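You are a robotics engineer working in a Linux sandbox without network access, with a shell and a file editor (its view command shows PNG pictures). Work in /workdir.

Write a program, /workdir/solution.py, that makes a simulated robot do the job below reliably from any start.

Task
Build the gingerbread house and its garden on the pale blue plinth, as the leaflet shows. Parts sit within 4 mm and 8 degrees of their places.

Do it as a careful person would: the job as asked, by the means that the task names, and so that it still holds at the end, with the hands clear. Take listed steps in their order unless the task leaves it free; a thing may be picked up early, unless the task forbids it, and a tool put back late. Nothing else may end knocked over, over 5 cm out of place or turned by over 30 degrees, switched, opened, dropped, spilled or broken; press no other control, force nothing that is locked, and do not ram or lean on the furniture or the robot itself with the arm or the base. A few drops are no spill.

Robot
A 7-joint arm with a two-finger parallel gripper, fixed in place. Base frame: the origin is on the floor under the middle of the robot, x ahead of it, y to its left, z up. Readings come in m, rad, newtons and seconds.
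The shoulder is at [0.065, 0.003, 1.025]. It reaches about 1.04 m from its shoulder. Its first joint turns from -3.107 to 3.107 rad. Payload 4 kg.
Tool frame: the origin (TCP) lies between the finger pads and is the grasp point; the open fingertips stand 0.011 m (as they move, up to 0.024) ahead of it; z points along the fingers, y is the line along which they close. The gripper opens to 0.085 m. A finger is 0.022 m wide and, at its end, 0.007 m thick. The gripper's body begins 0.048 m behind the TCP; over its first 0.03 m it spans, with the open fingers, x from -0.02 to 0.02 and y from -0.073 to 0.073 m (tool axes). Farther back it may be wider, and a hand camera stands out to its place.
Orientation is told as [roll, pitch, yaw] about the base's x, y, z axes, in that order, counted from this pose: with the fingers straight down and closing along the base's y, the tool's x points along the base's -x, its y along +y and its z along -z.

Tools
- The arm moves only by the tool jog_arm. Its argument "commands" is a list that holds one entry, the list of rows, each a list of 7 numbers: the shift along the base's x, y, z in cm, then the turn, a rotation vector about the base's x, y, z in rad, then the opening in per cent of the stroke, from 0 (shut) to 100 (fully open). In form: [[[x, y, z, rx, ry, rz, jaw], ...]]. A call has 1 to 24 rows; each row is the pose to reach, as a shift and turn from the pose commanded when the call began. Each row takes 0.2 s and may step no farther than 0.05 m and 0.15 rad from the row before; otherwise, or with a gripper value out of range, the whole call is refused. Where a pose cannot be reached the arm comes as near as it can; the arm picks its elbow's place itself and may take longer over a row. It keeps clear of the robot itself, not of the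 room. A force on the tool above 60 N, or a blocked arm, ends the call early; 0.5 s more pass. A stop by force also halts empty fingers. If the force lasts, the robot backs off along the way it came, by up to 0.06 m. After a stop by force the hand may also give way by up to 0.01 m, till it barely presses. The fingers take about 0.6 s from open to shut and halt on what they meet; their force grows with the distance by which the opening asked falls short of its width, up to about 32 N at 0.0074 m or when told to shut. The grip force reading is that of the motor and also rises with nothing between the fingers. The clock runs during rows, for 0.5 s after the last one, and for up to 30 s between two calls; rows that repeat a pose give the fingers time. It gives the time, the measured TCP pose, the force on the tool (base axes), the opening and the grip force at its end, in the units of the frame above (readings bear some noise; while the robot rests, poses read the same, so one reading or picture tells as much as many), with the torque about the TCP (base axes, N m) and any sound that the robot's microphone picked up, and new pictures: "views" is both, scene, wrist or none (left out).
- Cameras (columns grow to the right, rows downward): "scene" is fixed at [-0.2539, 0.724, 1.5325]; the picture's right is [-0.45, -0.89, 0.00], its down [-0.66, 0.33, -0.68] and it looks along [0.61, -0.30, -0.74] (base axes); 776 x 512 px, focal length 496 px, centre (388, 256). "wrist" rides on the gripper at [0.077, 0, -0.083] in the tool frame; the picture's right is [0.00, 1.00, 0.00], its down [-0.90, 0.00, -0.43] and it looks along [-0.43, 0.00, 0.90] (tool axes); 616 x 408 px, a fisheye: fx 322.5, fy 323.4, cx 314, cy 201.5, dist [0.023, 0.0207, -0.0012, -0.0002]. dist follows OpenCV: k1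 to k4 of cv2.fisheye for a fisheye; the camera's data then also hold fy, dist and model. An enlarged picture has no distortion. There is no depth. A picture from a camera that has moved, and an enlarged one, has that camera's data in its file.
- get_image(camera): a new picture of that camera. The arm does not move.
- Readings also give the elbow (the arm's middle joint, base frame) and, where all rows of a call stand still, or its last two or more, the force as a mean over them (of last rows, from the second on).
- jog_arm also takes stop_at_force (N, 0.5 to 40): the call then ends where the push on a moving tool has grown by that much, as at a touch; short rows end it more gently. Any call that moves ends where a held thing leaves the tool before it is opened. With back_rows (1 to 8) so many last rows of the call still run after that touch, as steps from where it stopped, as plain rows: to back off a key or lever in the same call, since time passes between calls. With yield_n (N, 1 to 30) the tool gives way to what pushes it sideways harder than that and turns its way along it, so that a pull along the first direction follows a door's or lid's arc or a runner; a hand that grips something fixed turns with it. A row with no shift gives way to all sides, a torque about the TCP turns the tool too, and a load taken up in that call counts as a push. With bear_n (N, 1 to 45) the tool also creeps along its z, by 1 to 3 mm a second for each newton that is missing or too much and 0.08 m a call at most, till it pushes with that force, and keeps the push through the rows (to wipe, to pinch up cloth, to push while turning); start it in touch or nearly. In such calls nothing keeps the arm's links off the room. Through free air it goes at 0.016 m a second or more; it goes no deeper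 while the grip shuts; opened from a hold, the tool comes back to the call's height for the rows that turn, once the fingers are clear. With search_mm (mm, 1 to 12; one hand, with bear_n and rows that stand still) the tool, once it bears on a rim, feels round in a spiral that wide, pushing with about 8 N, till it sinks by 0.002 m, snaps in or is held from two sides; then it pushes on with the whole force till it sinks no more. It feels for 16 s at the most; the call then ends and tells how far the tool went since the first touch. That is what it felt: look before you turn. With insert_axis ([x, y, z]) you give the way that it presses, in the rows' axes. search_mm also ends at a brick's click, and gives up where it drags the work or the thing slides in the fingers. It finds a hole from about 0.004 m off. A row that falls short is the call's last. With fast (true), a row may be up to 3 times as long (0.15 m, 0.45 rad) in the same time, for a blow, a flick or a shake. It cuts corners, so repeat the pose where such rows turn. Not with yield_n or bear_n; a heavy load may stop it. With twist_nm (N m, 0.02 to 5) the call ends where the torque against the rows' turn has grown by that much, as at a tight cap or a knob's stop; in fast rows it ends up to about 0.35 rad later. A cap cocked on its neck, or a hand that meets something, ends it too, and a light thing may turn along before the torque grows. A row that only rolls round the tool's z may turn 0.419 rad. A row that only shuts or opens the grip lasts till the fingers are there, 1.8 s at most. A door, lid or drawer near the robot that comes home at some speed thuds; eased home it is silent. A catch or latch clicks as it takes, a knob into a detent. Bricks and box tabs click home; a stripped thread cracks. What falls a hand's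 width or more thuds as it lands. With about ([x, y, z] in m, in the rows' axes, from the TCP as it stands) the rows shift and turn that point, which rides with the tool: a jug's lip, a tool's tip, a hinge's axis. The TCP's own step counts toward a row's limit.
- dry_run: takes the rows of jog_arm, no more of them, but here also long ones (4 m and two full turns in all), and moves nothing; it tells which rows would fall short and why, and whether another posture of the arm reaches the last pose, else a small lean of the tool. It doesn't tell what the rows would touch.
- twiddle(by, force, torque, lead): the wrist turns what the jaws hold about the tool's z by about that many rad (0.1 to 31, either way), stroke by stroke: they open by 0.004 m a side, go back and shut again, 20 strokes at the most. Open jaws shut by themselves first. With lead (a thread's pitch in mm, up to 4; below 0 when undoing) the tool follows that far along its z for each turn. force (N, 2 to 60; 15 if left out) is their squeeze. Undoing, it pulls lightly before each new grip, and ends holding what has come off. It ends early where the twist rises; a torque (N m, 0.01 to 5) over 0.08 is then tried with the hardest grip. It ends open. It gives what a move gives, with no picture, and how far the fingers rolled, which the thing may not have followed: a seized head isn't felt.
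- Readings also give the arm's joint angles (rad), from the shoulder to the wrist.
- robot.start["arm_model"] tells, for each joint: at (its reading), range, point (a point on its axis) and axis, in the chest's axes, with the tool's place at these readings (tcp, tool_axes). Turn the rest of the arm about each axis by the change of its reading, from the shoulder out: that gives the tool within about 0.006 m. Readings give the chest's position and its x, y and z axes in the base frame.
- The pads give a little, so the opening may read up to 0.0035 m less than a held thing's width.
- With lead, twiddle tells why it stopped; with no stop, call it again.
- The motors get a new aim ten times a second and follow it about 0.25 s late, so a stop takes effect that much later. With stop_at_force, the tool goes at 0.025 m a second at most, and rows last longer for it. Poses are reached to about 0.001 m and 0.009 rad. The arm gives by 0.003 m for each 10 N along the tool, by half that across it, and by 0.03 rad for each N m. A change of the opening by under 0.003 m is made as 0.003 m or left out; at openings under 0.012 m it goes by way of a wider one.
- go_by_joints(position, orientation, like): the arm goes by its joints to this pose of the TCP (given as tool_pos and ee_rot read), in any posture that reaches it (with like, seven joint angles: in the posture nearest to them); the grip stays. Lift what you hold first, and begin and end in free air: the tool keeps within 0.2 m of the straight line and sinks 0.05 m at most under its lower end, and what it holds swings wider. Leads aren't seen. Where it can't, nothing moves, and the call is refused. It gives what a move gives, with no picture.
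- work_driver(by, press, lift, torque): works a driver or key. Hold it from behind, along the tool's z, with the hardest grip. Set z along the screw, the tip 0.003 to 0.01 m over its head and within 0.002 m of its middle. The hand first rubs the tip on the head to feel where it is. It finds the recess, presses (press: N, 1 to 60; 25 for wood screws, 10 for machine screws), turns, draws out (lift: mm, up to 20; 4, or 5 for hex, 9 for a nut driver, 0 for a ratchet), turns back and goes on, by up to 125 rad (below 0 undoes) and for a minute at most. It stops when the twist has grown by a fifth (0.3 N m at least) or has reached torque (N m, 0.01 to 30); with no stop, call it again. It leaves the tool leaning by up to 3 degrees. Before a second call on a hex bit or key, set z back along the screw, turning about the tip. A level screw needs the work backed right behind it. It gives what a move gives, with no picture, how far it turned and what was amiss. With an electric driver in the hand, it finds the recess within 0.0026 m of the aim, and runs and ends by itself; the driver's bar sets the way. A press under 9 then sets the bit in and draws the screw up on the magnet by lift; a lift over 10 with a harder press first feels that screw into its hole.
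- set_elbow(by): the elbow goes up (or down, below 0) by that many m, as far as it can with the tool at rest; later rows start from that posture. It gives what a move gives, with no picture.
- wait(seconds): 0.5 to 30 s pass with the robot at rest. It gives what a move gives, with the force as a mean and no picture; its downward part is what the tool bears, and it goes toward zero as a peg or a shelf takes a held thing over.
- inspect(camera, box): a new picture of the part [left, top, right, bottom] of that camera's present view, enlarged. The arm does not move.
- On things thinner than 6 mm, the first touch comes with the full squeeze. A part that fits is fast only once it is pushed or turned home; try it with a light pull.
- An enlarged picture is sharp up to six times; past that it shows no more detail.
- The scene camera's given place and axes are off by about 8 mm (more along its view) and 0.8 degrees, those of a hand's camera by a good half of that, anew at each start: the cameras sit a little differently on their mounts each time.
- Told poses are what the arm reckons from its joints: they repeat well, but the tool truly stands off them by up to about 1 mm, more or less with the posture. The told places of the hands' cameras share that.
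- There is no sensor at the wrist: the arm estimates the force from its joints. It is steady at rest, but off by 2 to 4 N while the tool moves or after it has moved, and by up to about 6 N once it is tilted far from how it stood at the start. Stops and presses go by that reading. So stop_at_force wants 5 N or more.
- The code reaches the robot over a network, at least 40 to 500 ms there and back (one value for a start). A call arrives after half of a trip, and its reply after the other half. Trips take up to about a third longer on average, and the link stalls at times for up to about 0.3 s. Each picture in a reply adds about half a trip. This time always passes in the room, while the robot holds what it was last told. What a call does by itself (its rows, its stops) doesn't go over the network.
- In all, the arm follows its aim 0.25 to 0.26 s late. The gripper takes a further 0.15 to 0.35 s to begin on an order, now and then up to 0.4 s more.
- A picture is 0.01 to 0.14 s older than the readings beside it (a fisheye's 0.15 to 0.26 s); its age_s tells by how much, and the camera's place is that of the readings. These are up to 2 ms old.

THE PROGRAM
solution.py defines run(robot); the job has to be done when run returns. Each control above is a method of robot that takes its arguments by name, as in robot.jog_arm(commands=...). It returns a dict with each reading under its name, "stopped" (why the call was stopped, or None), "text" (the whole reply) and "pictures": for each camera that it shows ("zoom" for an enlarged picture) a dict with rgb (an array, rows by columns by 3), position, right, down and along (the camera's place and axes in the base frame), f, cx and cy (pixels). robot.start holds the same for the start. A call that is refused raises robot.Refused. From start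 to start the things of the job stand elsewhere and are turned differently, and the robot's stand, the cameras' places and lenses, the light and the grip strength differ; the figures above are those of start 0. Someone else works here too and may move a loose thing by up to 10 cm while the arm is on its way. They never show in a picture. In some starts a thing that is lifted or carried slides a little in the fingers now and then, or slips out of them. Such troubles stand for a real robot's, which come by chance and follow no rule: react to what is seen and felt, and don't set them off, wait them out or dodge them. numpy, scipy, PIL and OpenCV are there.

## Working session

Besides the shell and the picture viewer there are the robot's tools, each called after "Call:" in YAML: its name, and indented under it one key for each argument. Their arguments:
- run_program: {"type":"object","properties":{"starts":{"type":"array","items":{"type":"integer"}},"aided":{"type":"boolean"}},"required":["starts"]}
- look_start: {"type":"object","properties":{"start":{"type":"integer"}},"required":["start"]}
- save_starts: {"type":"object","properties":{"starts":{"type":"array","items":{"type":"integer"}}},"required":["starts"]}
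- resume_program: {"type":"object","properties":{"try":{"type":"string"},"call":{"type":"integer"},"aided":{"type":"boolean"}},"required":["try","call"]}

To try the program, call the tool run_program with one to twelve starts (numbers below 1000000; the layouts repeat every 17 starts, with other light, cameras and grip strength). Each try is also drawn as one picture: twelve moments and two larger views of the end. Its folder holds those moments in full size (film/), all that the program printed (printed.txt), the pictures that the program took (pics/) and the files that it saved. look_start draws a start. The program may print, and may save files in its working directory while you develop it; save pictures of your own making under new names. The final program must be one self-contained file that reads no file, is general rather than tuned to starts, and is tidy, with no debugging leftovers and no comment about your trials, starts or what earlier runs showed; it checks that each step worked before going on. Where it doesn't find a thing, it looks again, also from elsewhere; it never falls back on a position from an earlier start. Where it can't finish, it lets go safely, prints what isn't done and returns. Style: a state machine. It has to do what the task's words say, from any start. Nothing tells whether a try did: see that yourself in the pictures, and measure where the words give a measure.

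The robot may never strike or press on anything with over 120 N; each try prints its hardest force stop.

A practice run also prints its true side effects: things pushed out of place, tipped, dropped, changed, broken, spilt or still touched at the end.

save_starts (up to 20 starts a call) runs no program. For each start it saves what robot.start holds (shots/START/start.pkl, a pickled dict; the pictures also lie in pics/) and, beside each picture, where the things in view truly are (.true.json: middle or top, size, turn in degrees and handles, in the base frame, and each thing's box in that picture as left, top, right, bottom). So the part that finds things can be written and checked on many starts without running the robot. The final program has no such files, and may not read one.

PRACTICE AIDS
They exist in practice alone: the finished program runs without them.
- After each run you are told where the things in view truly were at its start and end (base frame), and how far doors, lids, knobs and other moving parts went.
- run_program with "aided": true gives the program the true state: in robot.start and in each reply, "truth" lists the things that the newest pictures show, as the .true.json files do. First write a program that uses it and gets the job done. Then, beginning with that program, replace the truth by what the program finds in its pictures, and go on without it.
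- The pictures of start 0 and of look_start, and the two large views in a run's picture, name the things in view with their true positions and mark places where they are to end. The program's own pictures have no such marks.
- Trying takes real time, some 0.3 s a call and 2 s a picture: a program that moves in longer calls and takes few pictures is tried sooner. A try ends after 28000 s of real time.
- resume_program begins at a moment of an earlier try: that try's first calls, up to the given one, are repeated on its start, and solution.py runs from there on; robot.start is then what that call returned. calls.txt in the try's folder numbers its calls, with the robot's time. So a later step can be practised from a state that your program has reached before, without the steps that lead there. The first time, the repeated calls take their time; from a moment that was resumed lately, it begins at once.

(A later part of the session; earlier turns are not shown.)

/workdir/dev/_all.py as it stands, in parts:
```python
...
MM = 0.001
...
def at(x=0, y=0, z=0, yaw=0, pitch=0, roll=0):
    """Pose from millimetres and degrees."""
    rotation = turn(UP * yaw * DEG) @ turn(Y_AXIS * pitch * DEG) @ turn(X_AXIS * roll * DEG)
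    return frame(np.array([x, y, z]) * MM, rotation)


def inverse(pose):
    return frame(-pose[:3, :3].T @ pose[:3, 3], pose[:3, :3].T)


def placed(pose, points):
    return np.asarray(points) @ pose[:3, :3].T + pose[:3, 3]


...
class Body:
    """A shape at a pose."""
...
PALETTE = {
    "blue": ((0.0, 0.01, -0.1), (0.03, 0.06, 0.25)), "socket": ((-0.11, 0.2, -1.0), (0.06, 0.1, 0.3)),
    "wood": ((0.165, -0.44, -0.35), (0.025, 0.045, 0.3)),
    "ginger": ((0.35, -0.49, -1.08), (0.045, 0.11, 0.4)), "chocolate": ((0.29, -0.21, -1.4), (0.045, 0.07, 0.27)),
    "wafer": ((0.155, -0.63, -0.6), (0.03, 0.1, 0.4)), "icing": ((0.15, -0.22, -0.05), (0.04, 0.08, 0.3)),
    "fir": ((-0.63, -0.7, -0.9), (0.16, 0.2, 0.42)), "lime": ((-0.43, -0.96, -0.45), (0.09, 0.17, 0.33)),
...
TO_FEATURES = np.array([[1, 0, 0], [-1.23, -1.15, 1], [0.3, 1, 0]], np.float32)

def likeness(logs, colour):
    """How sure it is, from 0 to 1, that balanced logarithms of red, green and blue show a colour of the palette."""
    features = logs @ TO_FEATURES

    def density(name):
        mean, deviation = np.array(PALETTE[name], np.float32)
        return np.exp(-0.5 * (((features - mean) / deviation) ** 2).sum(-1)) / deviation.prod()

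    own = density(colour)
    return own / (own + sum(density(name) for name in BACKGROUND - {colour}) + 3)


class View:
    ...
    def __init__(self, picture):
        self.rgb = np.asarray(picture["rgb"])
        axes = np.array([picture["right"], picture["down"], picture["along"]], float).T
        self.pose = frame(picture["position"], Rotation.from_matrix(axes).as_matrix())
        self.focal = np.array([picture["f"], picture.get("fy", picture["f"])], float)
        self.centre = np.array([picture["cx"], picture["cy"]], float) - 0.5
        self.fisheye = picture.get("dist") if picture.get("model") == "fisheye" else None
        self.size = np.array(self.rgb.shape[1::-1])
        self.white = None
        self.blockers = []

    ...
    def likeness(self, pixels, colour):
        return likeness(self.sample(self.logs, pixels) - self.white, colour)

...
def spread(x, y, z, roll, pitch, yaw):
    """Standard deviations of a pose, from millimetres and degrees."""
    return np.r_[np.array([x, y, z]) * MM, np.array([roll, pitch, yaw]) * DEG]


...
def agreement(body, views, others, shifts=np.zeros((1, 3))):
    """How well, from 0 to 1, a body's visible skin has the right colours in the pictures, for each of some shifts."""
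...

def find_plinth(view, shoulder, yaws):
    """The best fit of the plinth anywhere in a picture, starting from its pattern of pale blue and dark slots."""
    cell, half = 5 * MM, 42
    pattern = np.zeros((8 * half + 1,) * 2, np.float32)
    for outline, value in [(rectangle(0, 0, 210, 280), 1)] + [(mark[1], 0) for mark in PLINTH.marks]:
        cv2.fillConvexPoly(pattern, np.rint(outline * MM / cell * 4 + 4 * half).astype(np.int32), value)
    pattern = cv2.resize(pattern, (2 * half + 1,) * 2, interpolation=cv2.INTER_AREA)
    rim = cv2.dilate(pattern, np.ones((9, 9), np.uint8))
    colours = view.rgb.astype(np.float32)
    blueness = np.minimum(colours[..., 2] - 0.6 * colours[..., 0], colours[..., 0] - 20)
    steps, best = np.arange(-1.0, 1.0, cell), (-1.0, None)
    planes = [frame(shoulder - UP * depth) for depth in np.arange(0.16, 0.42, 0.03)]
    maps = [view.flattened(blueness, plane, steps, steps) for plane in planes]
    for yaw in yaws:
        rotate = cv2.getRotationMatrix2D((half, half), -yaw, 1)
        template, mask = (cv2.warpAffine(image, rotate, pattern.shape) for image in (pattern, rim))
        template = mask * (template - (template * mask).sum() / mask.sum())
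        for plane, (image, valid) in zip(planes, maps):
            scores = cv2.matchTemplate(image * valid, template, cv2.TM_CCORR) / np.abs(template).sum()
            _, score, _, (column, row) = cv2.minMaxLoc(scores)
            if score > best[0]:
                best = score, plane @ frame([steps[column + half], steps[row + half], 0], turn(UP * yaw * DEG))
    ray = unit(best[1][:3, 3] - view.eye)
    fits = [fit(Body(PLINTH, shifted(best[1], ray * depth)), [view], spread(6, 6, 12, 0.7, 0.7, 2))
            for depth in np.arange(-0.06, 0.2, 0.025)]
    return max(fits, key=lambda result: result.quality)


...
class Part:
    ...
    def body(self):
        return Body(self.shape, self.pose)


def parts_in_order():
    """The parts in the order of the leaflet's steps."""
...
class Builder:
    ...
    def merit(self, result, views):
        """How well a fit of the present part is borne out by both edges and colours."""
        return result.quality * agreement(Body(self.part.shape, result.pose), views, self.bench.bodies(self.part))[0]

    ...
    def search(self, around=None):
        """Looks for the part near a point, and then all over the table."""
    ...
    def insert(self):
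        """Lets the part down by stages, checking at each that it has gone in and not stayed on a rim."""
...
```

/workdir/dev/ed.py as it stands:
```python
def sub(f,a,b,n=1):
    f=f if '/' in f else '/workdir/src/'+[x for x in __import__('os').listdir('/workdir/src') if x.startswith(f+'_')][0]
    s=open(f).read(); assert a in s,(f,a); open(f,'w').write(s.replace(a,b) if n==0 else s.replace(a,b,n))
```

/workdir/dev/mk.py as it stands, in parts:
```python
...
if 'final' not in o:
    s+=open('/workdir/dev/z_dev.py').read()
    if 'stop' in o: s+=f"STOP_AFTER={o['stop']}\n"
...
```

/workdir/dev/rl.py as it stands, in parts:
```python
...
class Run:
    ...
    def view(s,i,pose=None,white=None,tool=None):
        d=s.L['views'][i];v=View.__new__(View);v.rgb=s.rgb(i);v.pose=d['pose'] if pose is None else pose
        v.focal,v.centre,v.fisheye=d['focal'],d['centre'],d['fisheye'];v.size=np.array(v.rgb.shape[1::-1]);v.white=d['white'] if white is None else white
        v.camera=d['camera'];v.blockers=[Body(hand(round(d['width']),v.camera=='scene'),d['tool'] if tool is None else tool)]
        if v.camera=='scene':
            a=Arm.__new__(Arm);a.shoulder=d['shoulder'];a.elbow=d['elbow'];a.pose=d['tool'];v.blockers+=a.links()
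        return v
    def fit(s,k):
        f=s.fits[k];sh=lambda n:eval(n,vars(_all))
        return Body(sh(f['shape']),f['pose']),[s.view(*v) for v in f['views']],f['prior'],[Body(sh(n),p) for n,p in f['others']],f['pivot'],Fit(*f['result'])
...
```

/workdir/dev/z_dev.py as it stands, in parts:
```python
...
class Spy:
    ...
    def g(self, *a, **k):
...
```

View /workdir/pics/m.png

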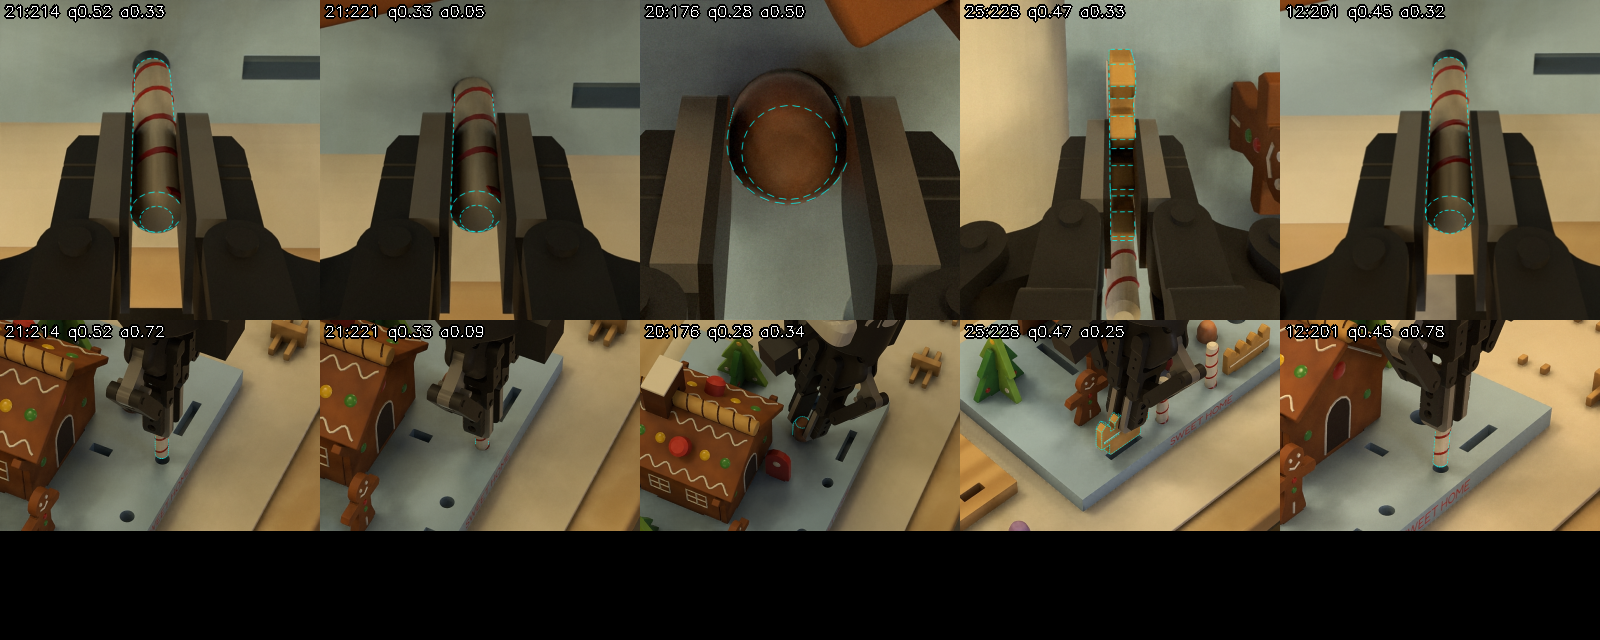

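```bash
cd /workdir && python - <<'E'
import sys,re; sys.path.insert(0,'/workdir/dev')
from ed import sub
sub('c','''def likeness(logs, colour):
    """How sure it is, from 0 to 1, that balanced logarithms of red, green and blue show a colour of the palette."""
    features = logs @ TO_FEATURES

    def density(name):
        mean, deviation = np.array(PALETTE[name], np.float32)
        return np.exp(-0.5 * (((features - mean) / deviation) ** 2).sum(-1)) / deviation.prod()
''','''def likeness(logs, colour, shade=0.0):
    """How sure it is, from 0 to 1, that balanced logarithms of red, green and blue show a colour of the palette.

    The thing may lie in a shadow that takes up to `shade` off its brightness.
    """
    features = logs @ TO_FEATURES

    def density(name):
        mean, deviation = np.array(PALETTE[name], np.float32)
        off = features - mean
        off[..., 2] += np.clip(-off[..., 2], 0, shade)
        return np.exp(-0.5 * ((off / deviation) ** 2).sum(-1)) / deviation.prod()
''')
sub('c','''        self.white = None
        self.blockers = []''','''        self.white, self.shade, self.blockers = None, 0.0, []''')
sub('c','''- self.white, colour)''','''- self.white, colour, self.shade)''')
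sub('c','''def find_plinth(''','''def merit(shape, result, views, others):
    """How well a fit is borne out by both edges and colours."""
    return result.quality * agreement(Body(shape, result.pose), views, others)[0]


def fit_held(body, views, others, pads):
    """Fits a held part where it was or, if that is clearly better, where it has slid to between the pads."""
    def settled(pose):
        result = fit(Body(body.shape, pose), views, spread(1.5, 0.4, 1.5, 0.7, 2.5, 1.2), others, pads)
        return merit(body.shape, result, views, others), result

    score, best = settled(body.pose)
    score = 1.15 * score + 0.02
    for angle in (0, 14, -14) if best.quality < 0.7 else ():
        start = Body(body.shape, pads @ at(pitch=angle) @ inverse(pads) @ body.pose)
        trial, result = settled(fit(start, views, spread(4, 0.4, 4, 0.7, 6, 1.5), others, pads).pose)
        if trial > score:
            score, best = trial, result
    return best


def find_plinth(''')
sub('/workdir/dev/rl.py','v.camera=d[','v.shade=d.get("shade",0);v.camera=d[')
E
cd dev; cat > t22.py <<'E'
from rl import *
import time
sh=float(sys.argv[1]);rng=np.random.default_rng(1)
D=collections.defaultdict(list)
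for name in sys.argv[3:]:
    R=Run(name);last=None
    for k,f in enumerate(R.fits):
        if f['shape']=='PLINTH' or f['who']!='sight_held' or f['prior'][0]>2*MM or not re.search(sys.argv[2],f['shape']): continue
        if f['state'] not in ('approach','align'): continue
        b,V,prior,O,pv,r=R.fit(k)
        for v in V: v.shade=sh
        r0=fit_held(b,V,O,pv);m=merit(b.shape,r0,V,O)
        def err(a,c):
            tip=np.array([0,0,b.shape.low[2]]);d=placed(a,tip)-placed(c,tip);return np.linalg.norm(d[:2])/MM,abs(d[2])/MM
        e=[]
        for j in range(2):
            s=pv@at(x=rng.normal()*3,z=rng.normal()*4,pitch=rng.normal()*6)@inverse(pv)@r0.pose
            e.append(err(fit_held(Body(b.shape,s),V,O,pv).pose,r0.pose))
        D[f['shape']].append((m,r0.quality,*err(r0.pose,b.pose),*np.ravel(e),k))
for s,v in D.items():
    v=np.array(v);e=np.r_[v[:,4],v[:,6]];z=np.r_[v[:,5],v[:,7]]
    print(f'{s[:9]:9} n{len(v)} merit{np.percentile(v[:,0],[0,50]).round(2)} q{np.percentile(v[:,1],[0,50]).round(2)} moved xy{np.percentile(v[:,2],[50,90,100]).round(1)} z{np.percentile(v[:,3],[50,100]).round(1)} | slid: xy{np.percentile(e,[50,75,90,100]).round(1)} z{np.percentile(z,[50,90]).round(1)}')
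E
sed -i '1a import re' t22.py; R="017_start20 017_start12 017_start25 017_start21 017_start23"; export OMP_NUM_THREADS=1 OPENBLAS_NUM_THREADS=1; (python t22.py 0 'CANDY|GUM|FENCE|DOOR$|ROLL' $R > /tmp/a.txt & sleep 2; python t22.py 1.0 'CANDY|GUM|FENCE|DOOR$|ROLL' $R > /tmp/b.txt; wait); cat /tmp/a.txt; echo; cat /tmp/b.txt
```

```text
ROLL      n8 merit[0.29 0.35] q[0.44 0.52] moved xy[0.4 0.9 1.1] z[0.3 1.9] | slid: xy[0.3 0.5 1.1 2.3] z[0.1 7.3]
DOOR      n4 merit[0.2  0.56] q[0.51 0.75] moved xy[0.8 1.9 2.3] z[0.9 1.8] | slid: xy[0.2 0.4 0.4 0.5] z[0.2 0.2]
ORANGE_GU n8 merit[0.18 0.3 ] q[0.29 0.4 ] moved xy[0.4 0.7 0.9] z[0.4 1.1] | slid: xy[0.5 1.2 3.6 5.7] z[0.3 3.8]
CANDY     n22 merit[0.19 0.27] q[0.45 0.51] moved xy[0.5 1.  1.6] z[0.6 7. ] | slid: xy[0.2 1.  1.7 2.4] z[0.2 9.7]
FENCE     n20 merit[0.14 0.26] q[0.44 0.56] moved xy[0.4 1.6 1.9] z[0.4 2. ] | slid: xy[0.3 0.8 2.  4.6] z[0.2 1.5]
PURPLE_GU n6 merit[0.27 0.42] q[0.45 0.56] moved xy[0.5 0.7 0.7] z[0.4 1.2] | slid: xy[0.5 0.6 0.6 1. ] z[0.6 1. ]

ROLL      n8 merit[0.29 0.34] q[0.44 0.51] moved xy[0.4 0.9 1.1] z[0.3 1.9] | slid: xy[0.2 0.6 0.8 1. ] z[0.1 6.7]
DOOR      n4 merit[0.44 0.63] q[0.71 0.79] moved xy[1.2 2.  2.3] z[1.7 2. ] | slid: xy[0.2 0.4 1.5 2.8] z[0.1 1.2]
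ORANGE_GU n8 merit[0.24 0.43] q[0.31 0.49] moved xy[0.5 2.1 4.6] z[0.5 1.4] | slid: xy[0.6 1.3 2.2 2.5] z[0.2 4.8]
CANDY     n22 merit[0.22 0.32] q[0.46 0.52] moved xy[0.4 1.2 1.7] z[0.5 1.3] | slid: xy[0.3 0.6 1.4 2. ] z[0.2 6.5]
FENCE     n20 merit[0.16 0.25] q[0.4  0.54] moved xy[0.5 1.6 1.8] z[0.6 1.9] | slid: xy[0.3 0.8 1.5 3.5] z[0.2 0.8]
PURPLE_GU n6 merit[0.38 0.57] q[0.51 0.64] moved xy[0.5 0.7 0.7] z[0.4 1.3] | slid: xy[ 0.4  0.6  0.9 12.7] z[0.7 0.9]
```

```bash
cd /workdir/dev; cat > t23.py <<'E'
from rl import *
import re
G={p.name:p.goal for p in parts_in_order()}
ims=[]
for name in sys.argv[2:]:
    R=Run(name);rows=collections.defaultdict(list)
    for k,f in enumerate(R.fits):
        if f['shape']=='PLINTH' or f['who']!='sight_held' or f['prior'][0]>2*MM or not re.search(sys.argv[1],f['shape']): continue
        b,V,prior,O,pv,r=R.fit(k)
        for v in V: v.shade=1.
        r0=fit_held(b,V,O,pv);m=merit(b.shape,r0,V,O);g=R.kit@G[f['part']];tip=np.array([0,0,b.shape.low[2]])
        d=g[:3,:3].T@(placed(r0.pose,tip)-placed(b.pose,tip))/MM;o=placed(inverse(g),placed(r0.pose,tip))/MM
        rows[f['part']].append(f"{k}{f['state'][:2]} d{d.round(1)}"+(f" o{o[:2].round(1)}" if f['state']=='insert' else ''))
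    for p,v in rows.items(): print(name[-2:],p[:8],re.sub(r' +',' ',' '.join(v)).replace('[ ','['))
E
python t23.py 'FENCE|GUM' 017_start20 017_start12 017_start25 017_start21 017_start23
```

```text
20 orange g 170ap d[-0.9 0.5 0.2] 173al d[-2.9 -3.6 1.4] 176in d[0.4 1.1 -0.2] o[0.4 1.1]
20 right fe 234ap d[0.2 -0.2 -0.6] 236al d[0.9 0. -0.2] 239in d[0.8 0.1 0. ] o[1.8 -0.1] 242in d[0.9 -0.1 0.2] o[0.9 -0.2]
20 left fen 248ap d[1. -1. 1.3] 250al d[-0.3 0.2 0.2] 252in d[-0.1 -0. 0. ] o[-0.2 0.1] 254in d[-0.9 -0.2 -0. ] o[-1. 0.1]
12 right fe 227ap d[0.1 0.1 0.6] 229al d[-0.1 0.4 -0.3] 232in d[0.1 0.1 0.3] o[-0.4 0. ] 235in d[0.1 0.2 0.4] o[-0.3 -0.1]
12 left fen 241ap d[-0.3 0.3 0.2] 244al d[0. 0.1 0.7] 247in d[0.2 0.2 -0.2] o[0.1 -0. ] 250in d[-0.4 0.3 -0.5] o[-0.8 0.3]
25 orange g 159ap d[-0.5 0.2 -1.1] 162al d[-0.1 0.5 -1.2] 165in d[0.4 0.4 -0.9] o[0.6 0.1]
25 right fe 210ap d[-0.1 -0.2 0.5] 213al d[-0.4 -0.3 0.9] 216in d[-0.5 -0. 0.5] o[-0.2 -0.2] 219in d[-0.3 -0.3 0.6] o[-0.5 0.1]
25 left fen 225ap d[-1.7 0.5 1.9] 228al d[-1.6 0.2 1.2] 231in d[-0.3 -0.2 1.6] o[-0.2 0.3] 234in d[0.5 0.2 2.7] o[0.3 0.8]
21 orange g 171ap d[0.2 0.4 0.7] 174al d[0.2 0.2 0.1] 177in d[-0.4 -0.5 0.3] o[0. -0.4]
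21 purple g 184ap d[0.1 -0.6 -1. ] 186al d[0.3 -0.2 -0.1] 189in d[-0.1 -0.3 -0.2] o[0.2 0.2] 200ap d[0.3 -0.7 -1.3] 202al d[0.1 -0.2 0. ] 205in d[0.2 -0.3 -0.1] o[0.2 0.2]
21 right fe 241ap d[0.6 -0.1 1. ] 243al d[-0.3 -0.3 -0.6] 245in d[0.3 0.1 0.9] o[-1.1 0. ] 247in d[-0.7 0.1 -0.6] o[1.1 0.5]
21 left fen 252ap d[1.4 0.2 -0.1] 254al d[-1.3 -0.1 0.5] 256in d[0.6 0. -0.4] o[0.8 0.8] 258in d[1.6 -0.3 0.4] o[0.3 0.4]
23 orange g 145ap d[-0.2 -0.4 0.2] 148al d[0.1 0. -0. ] 151in d[0.3 -0. -0.1] o[0.3 -0.2]
23 purple g 158ap d[-0.1 -0.7 -0.3] 160al d[-0.4 -0.2 0.5] 162in d[-0.2 -0.1 -0.4] o[-0.3 -0.6]
23 right fe 194ap d[-0.4 0.3 0.1] 197al d[-0.2 0. 0.7] 200in d[-0.3 0.3 0.1] o[0.3 0.1] 203in d[-0.3 -0.2 0.6] o[-0.2 0.2]
23 left fen 209ap d[0.4 -0. -0.1] 212al d[1.7 -0. 0.2] 215in d[-0.4 0.1 0.9] o[-0.4 -0.3] 218in d[0.4 -0.4 0.8] o[0.1 0. ]
```

```bash
cd /workdir && wc -l src/* && cat src/a_geometry.py src/b_kit.py
```

```text
  259 src/a_geometry.py
  109 src/b_kit.py
  309 src/c_vision.py
  188 src/e_arm.py
  189 src/f_parts.py
  158 src/h_plan.py
  393 src/i_builder.py
 1605 total
"""Builds the gingerbread house and its garden on the plinth, step by step as the leaflet shows.

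The kit's parts are described by their shapes.  Each is found by fitting its shape to the pictures, gripped just
hard enough to carry it, measured again in the hand above its place, let down, and checked.  `Builder` is the state
machine that does this; everything before it is geometry, vision and arm handling.

Poses are 4 x 4 matrices in the base frame, in metres.  Shapes are written down in millimetres.
"""
import collections
import contextlib
import functools
import itertools
import math

import cv2
import numpy as np
from scipy.interpolate import interp1d
from scipy.ndimage import gaussian_filter1d
from scipy.optimize import least_squares
from scipy.spatial import ConvexHull
from scipy.spatial.transform import Rotation, Slerp

MM = 0.001
DEG = math.pi / 180
X_AXIS, Y_AXIS, UP = np.eye(3)


# ---------------------------------------------------------------------------------------------------- geometry

def turn(vector):
    """Rotation matrix of a rotation vector."""
    return cv2.Rodrigues(np.asarray(vector, float))[0]


def turn_of(matrix):
    """Rotation vector of a rotation matrix."""
    return Rotation.from_matrix(matrix).as_rotvec()


def frame(position=(0, 0, 0), rotation=None):
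    pose = np.eye(4)
    pose[:3, 3] = position
    if rotation is not None:
        pose[:3, :3] = rotation
    return pose


def at(x=0, y=0, z=0, yaw=0, pitch=0, roll=0):
    """Pose from millimetres and degrees."""
    rotation = turn(UP * yaw * DEG) @ turn(Y_AXIS * pitch * DEG) @ turn(X_AXIS * roll * DEG)
    return frame(np.array([x, y, z]) * MM, rotation)


def inverse(pose):
    return frame(-pose[:3, :3].T @ pose[:3, 3], pose[:3, :3].T)


def placed(pose, points):
    return np.asarray(points) @ pose[:3, :3].T + pose[:3, 3]


def shifted(pose, shift):
    return frame(pose[:3, 3] + shift, pose[:3, :3])


def motion(six):
    """Pose of a small motion: three shifts, then a rotation vector."""
    return frame(six[:3], turn(six[3:]))


def motion_of(pose):
    return np.r_[pose[:3, 3], turn_of(pose[:3, :3])]


def unit(vectors):
    return vectors / (np.linalg.norm(vectors, axis=-1, keepdims=True) + 1e-12)


def wrapped(angle):
    return (angle + math.pi) % (2 * math.pi) - math.pi


def turn_between(a, b):
    """Rotation vector that takes the direction a to the direction b by the shortest way."""
    axis = np.cross(a, b)
    return unit(axis) * math.atan2(np.linalg.norm(axis), np.dot(a, b))


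def box(x, y, z):
    """Corners of a box; a single number stands for the range from minus to plus that number."""
    return np.array(list(itertools.product(*[(-r, r) if np.isscalar(r) else r for r in (x, y, z)])), float)


def circle(x, y, radius, sides=24):
    angles = np.arange(sides) * 2 * math.pi / sides
    return np.c_[x + radius * np.cos(angles), y + radius * np.sin(angles)]


def rectangle(x, y, length, width):
    return np.array([[-1, -1], [1, -1], [1, 1], [-1, 1]]) * [length / 2, width / 2] + [x, y]


def stroke(start, end, width):
    start, end = np.array(start, float), np.array(end, float)
    side = unit(end - start)[::-1] * [-width / 2, width / 2]
    return np.array([start - side, end - side, end + side, start + side])


def mirrored(outline):
    return [(-a, b) for a, b in outline]


def slab(outline, thickness):
    """Corners of a plate whose outline lies in the x-z plane."""
    return np.array([(x, y, z) for x, z in outline for y in (-thickness / 2, thickness / 2)], float)


def lathed(profile, sides=24):
    """Corners of a body of revolution about z, from (radius, height) pairs."""
    return np.vstack([np.c_[circle(0, 0, r, sides), np.full(sides, z)] for r, z in profile])


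class Shape:
    """A rigid thing: convex pieces with their colours, and marks (outlines on its faces).

    It keeps samples of its edges, for fitting to pictures, and of its skin, for colour and clearance tests.
    """

    def __init__(self, pieces, marks=(), rounding=0.0, spacing=2.5):
        self.rounding, self.spacing = rounding * MM, spacing * MM
        self.hulls = [ConvexHull(np.asarray(corners, float) * MM) for corners, _ in pieces]
        self.colours, self.marks = [colour for _, colour in pieces], marks
        faces = [hull.equations[np.unique(hull.equations.round(6), axis=0, return_index=True)[1]]
                 for hull in self.hulls]
        self.planes = np.vstack(faces)
        self.first_plane = np.cumsum([0] + [len(f) for f in faces[:-1]])
        self.corners = np.vstack([hull.points[hull.vertices] for hull in self.hulls])
        self.low, self.high = self.corners.min(0), self.corners.max(0)
        self.middle = (self.low + self.high) / 2
        self.radius = np.linalg.norm(self.corners - self.middle, axis=1).max()

    def piece_distances(self, points):
        return np.maximum.reduceat(points @ self.planes[:, :3].T + self.planes[:, 3], self.first_plane, axis=1)

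    def distance(self, points):
        """How far each point is outside the shape at least; negative inside."""
        return self.piece_distances(points).min(1)

    def hides(self, points, eye):
        """Whether the shape stands between each point and the eye."""
        ray = eye - points
        offset = points @ self.planes[:, :3].T + self.planes[:, 3] + 0.15 * MM
        rate = ray @ self.planes[:, :3].T
        crossing = -offset / np.where(np.abs(rate) < 1e-12, 1e-12, rate)
        enter = np.maximum.reduceat(np.where(rate <= -1e-12, crossing, 0.0), self.first_plane, axis=1)
        leave = np.minimum.reduceat(np.where(rate > -1e-12, crossing, 1.0), self.first_plane, axis=1)
        return (np.maximum(enter, 0) < np.minimum(leave, 1)).any(1)

    def _bare(self, points, piece):
        distances = self.piece_distances(points)
        distances[:, piece] = 1
        return distances.min(1) > 0.1 * MM

    def _along(self, start, end):
        length = np.linalg.norm(end - start)
        count = int(min(40, max(1, round(length / self.spacing))))
        return start + np.outer((np.arange(count) + 0.5) / count, end - start), length / count

    def edges(self):
        """Samples of the edges: point, tangent, both faces' normals, outward direction, length and colour."""
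        rows = []
        for piece, hull in enumerate(self.hulls):
            for face, neighbours in enumerate(hull.neighbors):
                for other in neighbours[neighbours > face]:
                    first, second = hull.equations[[face, other], :3]
                    start, end = hull.points[np.intersect1d(hull.simplices[face], hull.simplices[other])]
                    if first @ second > 0.9999 or np.linalg.norm(end - start) < 0.9 * MM:
                        continue
                    points, length = self._along(start, end)
                    rows += [(p, unit(end - start), first, second, unit(first + second), length, self.colours[piece])
                             for p in points[self._bare(points, piece)]]
        for plane, outline, colour in self.marks:
            corners = placed(plane, np.c_[np.asarray(outline) * MM, np.zeros(len(outline))])
            normal = plane[:3, 2]
            for start, end in zip(corners, np.roll(corners, -1, 0)):
                outward = unit(np.cross(end - start, normal))
                outward *= np.sign(outward @ (start - corners.mean(0)))
                points, length = self._along(start, end)
                rows += [(p, unit(end - start), normal, normal, outward, length, colour) for p in points]
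        return [np.array(column) for column in zip(*rows)]

    def skin(self):
        """Evenly spread samples of the surface: point, normal and colour."""
        rng, rows = np.random.default_rng(0), []
        for piece, hull in enumerate(self.hulls):
            triangles = hull.points[hull.simplices]
            areas = np.linalg.norm(np.cross(*(triangles[:, 1:] - triangles[:, :1]).transpose(1, 0, 2)), axis=1)
            count = int(min(3000, hull.area / self.spacing ** 2)) + 1
            face = np.searchsorted(np.cumsum(areas), (np.arange(count) + 0.5) / count * areas.sum())
            points = np.einsum("nk,nkd->nd", rng.dirichlet([1, 1, 1], count), triangles[face])
            bare = self._bare(points, piece)
            rows += [(p, n, self.colours[piece]) for p, n in zip(points[bare], hull.equations[face[bare], :3])]
        points, normals, colours = (np.array(column) for column in zip(*rows))
        colours = colours.astype("U12")
        for plane, outline, colour in self.marks:
            flat = placed(inverse(plane), points) / MM
            sides = ConvexHull(outline).equations
            colours[(np.abs(flat[:, 2]) < 2) & ((flat[:, :2] @ sides[:, :2].T + sides[:, 2]).max(1) < 0)] = colour
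        return points, normals, colours

    def cloud(self):
        """Corners, edges and skin, thinned out for clearance tests."""
        points = np.vstack([self.corners, self.edges[0], self.skin[0]])
        return points[np.unique(np.floor(points / (2 * self.spacing)), axis=0, return_index=True)[1]]


class Body:
    """A shape at a pose."""

    def __init__(self, shape, pose):
        self.shape, self.pose = shape, pose

    @property
    def middle(self):
        return placed(self.pose, self.shape.middle)

    def distance(self, points, within):
        """Least distance of the points from the body, or `within` if none is nearer than that."""
        local = (points - self.pose[:3, 3]) @ self.pose[:3, :3]
        near = local[((local > self.shape.low - within) & (local < self.shape.high + within)).all(1)]
        return min(within, self.shape.distance(near).min()) if len(near) else within

    def hides(self, points, eye):
        back = inverse(self.pose)
        points, eye = placed(back, points), placed(back, eye)
        rays, middle = unit(points - eye), self.shape.middle - eye
        near = middle @ middle - np.maximum(rays @ middle, 0) ** 2 < self.shape.radius ** 2
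        hidden = np.zeros(len(points), bool)
        if near.any():
            hidden[near] = self.shape.hides(points[near], eye)
        return hidden


def gaps(movers, bodies, within):
    """For each of the bodies, its least distance from any of the movers, up to `within`."""
    points = np.vstack([placed(mover.pose, mover.shape.cloud) for mover in movers])
    low, high = points.min(0), points.max(0)
    result = np.full(len(bodies), within)
    for index, body in enumerate(bodies):
        middle = body.middle
        if np.linalg.norm(middle - np.clip(middle, low, high)) < body.shape.radius + within:
            result[index] = body.distance(points, within)
        if 0 < result[index] < within:
            corners = placed(body.pose, body.shape.corners)
            result[index] = min(mover.distance(corners, result[index]) for mover in movers)
    return result


# ---------------------------------------------------------------------------------------------------- the kit
# The kit's frame lies in the middle of the plinth's top: x to the back, y to the left, z up.
# A plate's own frame lies in the middle of its shoulder line: x along it, y through it, z up.

PLATE = 7.0
TAB_DEPTH = 13.0
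MAT_Z, TABLE_Z = -17.0, -23.0
ROOF_SLOPE, RIDGE_Z = 35.0, 92.0


def plate(colour, middle_pieces, side_pieces=(), tab=0, marks=(), side_marks=()):
    """A symmetric plate from the right halves of its middle pieces and from its right-hand pieces."""
    if tab:
        middle_pieces = [*middle_pieces, [(tab, 0), (tab, 1.5 - TAB_DEPTH), (tab - 1.5, -TAB_DEPTH)]]
    outlines = [half + mirrored(half) for half in middle_pieces]
    outlines += [outline for piece in side_pieces for outline in (piece, mirrored(piece))]
    marks = [*marks, *side_marks, *[(mirrored(outline), tint) for outline, tint in side_marks]]
    faces = [at(y=-PLATE / 2 - 0.7, roll=90), at(y=PLATE / 2 + 0.7, yaw=180, roll=90)]
    return Shape([(slab(outline, PLATE), colour) for outline in outlines],
                 [(face, outline, tint) for face in faces for outline, tint in marks], rounding=0.8)


def gable(marks):
    body = [[(50, 0), (50, 57), (0, RIDGE_Z)]]
    hook = [[(50, 40), (55.7, 45.2), (54.1, 54.1), (50, 57)], [(55.7, 45.2), (64.5, 57.8), (59.3, 61.5), (54.1, 54.1)]]
    return plate("ginger", body, hook, 30, marks, [(stroke((0.6, 86), (46.3, 54), 1.9), "icing")])


def arc(z, radius, first):
    return [(radius * math.cos(a * DEG), z + radius * math.sin(a * DEG)) for a in range(first, 91, 30)]


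DOORWAY = [(12, 2)] + arc(29, 12, 0)
DOOR_GABLE = gable([(circle(0, 65.5, 6.6, 12), "red"), (DOORWAY + mirrored(DOORWAY)[-2::-1], "dark")])
WINDOW_GABLE = gable([(circle(0, 65.5, 6.6, 12), "yellow")])
WALL = plate("ginger", [[(42, 0), (42, 54)]], tab=24)
DARK_TREE = plate("fir", [[(27, 0), (14.5, 25)]], [[(3.8, 25), (14.5, 25), (14, 26), (3.8, 26)],
                                                   [(3.8, 26), (21, 26), (8.5, 50), (5.3, 50), (3.8, 46)]], 12)
LIGHT_TREE = plate("lime", [[(21, 26.5), (2, 66)]], [[(5.3, 0), (27, 0), (14, 26.5), (3.8, 26.5), (3.8, 1.5)]])
FIGURE = plate("ginger", [[(13, 0), (9, 22)], [(9, 22), (9, 34)], [(7, 34), (7, 38)], arc(45, 10, -30)],
               [[(9, 26), (21, 25), (23, 29.5), (21, 34), (9, 34)]], 10)
DOOR = plate("crimson", [[(12, 0)] + arc(28, 12, 0)], tab=8)
FENCE = plate("wafer", [[(27, 0), (27, 16)]],
              [[(x - 4.8, 16), (x + 4.8, 16), (x + 4.8, 22), (x, 27), (x - 4.8, 22)] for x in (7.4, 22.2)], 18,
              [(rectangle(0, 7.5, 50, 1.9), "icing")])
CANDY = Shape([(lathed([(3.8, -13), (5, -11.5), (5, 47), (3.2, 49)], 16), "icing")])
GUMDROP_PROFILE = [(7.8, 0), (9, 1.2), (9, 20.5), (6.6, 26.2), (2.5, 29)]
ORANGE_GUMDROP = Shape([(lathed(GUMDROP_PROFILE), "orange")], spacing=2)
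PURPLE_GUMDROP = Shape([(lathed(GUMDROP_PROFILE), "purple")], spacing=2)
PANEL = Shape([(box(59, 31, (0, 6)), "ginger"), (lathed([(9, 6), (9, 17), (6, 20)]), "red")],
              [(at(z=7), circle(x, 0, 4.5, 12), tint)
               for x, tint in ((-42, "fir"), (-22, "yellow"), (22, "yellow"), (42, "fir"))], rounding=0.4)
ROLL = Shape([(lathed([(6, -59), (7, -58), (7, 58), (6, 59)], 16)[:, ::-1], "wafer")])
CHIMNEY_LEG = [(18, 0), (18, 18), (8, 18), (8, 5), (15, 0)]
CHIMNEY = Shape([(box(18, 11, (18, 36)), "chocolate"), (slab(CHIMNEY_LEG, 22), "chocolate"),
                 (slab(mirrored(CHIMNEY_LEG), 22), "chocolate"), (box(18.5, 11.5, (36, 39)), "icing")],
                rounding=0.4, spacing=2)

SLOTS = [(-16, 0, 7.6, 60.6), (76, 0, 7.6, 60.6), (-40, -18, 16.6, 7.6), (-40, 75, 7.6, 20.6)] + [
    (x, side * y, length, width) for side in (1, -1)
    for x, y, length, width in ((30, 46.5, 48.6, 7.6), (40, 106, 7.6, 24.6), (-86, 75, 7.6, 36.6))]
HOLES = [(-86, 30, 5.35), (-86, -30, 5.35), (-42, -70, 9.5), (-42, -108, 9.5)]
PLINTH = Shape([(box(105, 140, (MAT_Z, 0)), "blue")],
               [(at(), outline, "socket") for outline in
                [rectangle(*slot) for slot in SLOTS] + [circle(*hole, 20) for hole in HOLES]], spacing=3)
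LEAFLET_SPACE = Shape([(slab([(0, 0), (170, 290), (300, 290), (300, 0)], 900), "paper")])


def levelled(shape, pose):
    """For a round part that lies on its side, the equivalent pose whose y axis is level."""
    axis = 0 if shape is ROLL else 2
    if shape not in (ROLL, CANDY, ORANGE_GUMDROP, PURPLE_GUMDROP) or abs(pose[2, axis]) > 0.7:
        return pose
    level = unit(np.cross(UP, pose[:3, axis]))
    return frame(pose[:3, 3], turn(turn_between(pose[:3, 1], level)) @ pose[:3, :3])


# ---------------------------------------------------------------------------------------------------- the hand

def fingertip(opening):
    """How far the fingertips stand ahead of the TCP, in mm, at an opening in mm."""
    return math.sqrt(57.5 ** 2 - (opening / 2 - 5.7) ** 2) - 33.3


@functools.lru_cache(maxsize=None)
def hand(opening, with_wrist=True):
    """The fingers, and the rest of the hand if asked for, in the tool's frame, at an opening in whole mm."""
    def link(outline, half_width):
        return np.array([(x, y, z) for y, z in outline for x in (-half_width, half_width)])

    def bar(start, end, radius, half_width):
        return link(np.vstack([circle(*start, radius, 8), circle(*end, radius, 8)]), half_width)

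    half, tip = opening / 2, fingertip(opening)
    crank = 0.8 * (1 - opening / 85) - 0.12
    knuckle = (30.6 + 31.7 * math.cos(crank), -83.5 + 31.7 * math.sin(crank))
    finger = [box(11, (half, half + 7.3), (tip - 38, tip)),
              link([(half + 7, tip - 4), (half + 12, tip - 6), (half + 14, tip - 38), (half + 7, tip - 38)], 9),
              link([(half + 2, tip - 38), (half + 14, tip - 34), (half + 31, tip - 47), (half + 31, tip - 57),
                    (half + 2, tip - 52)], 13.5),
              bar((half + 7.5, tip - 44.5), (13.2, -77.5), 6.5, 19.5),
              bar((half + 25.5, tip - 51), knuckle, 6.5, 12), bar((30.6, -83.5), knuckle, 7.5, 12.5)]
    fixed = [box(19, 38, (-100, -63)), lathed([(39, -140), (39, -90)], 12), lathed([(47, -330), (43, -135)], 12),
             box((74, 106), 14, (-116, -84)), box((35, 80), 6, (-125, -100)), box((-66, -38), 20, (-135, -80)),
             box((35, 85), 48, (-178, -135))]
    pieces = finger + [piece * [1, -1, 1] for piece in finger] + (fixed if with_wrist else [])
    return Shape([(piece, "dark") for piece in pieces], spacing=4)
```

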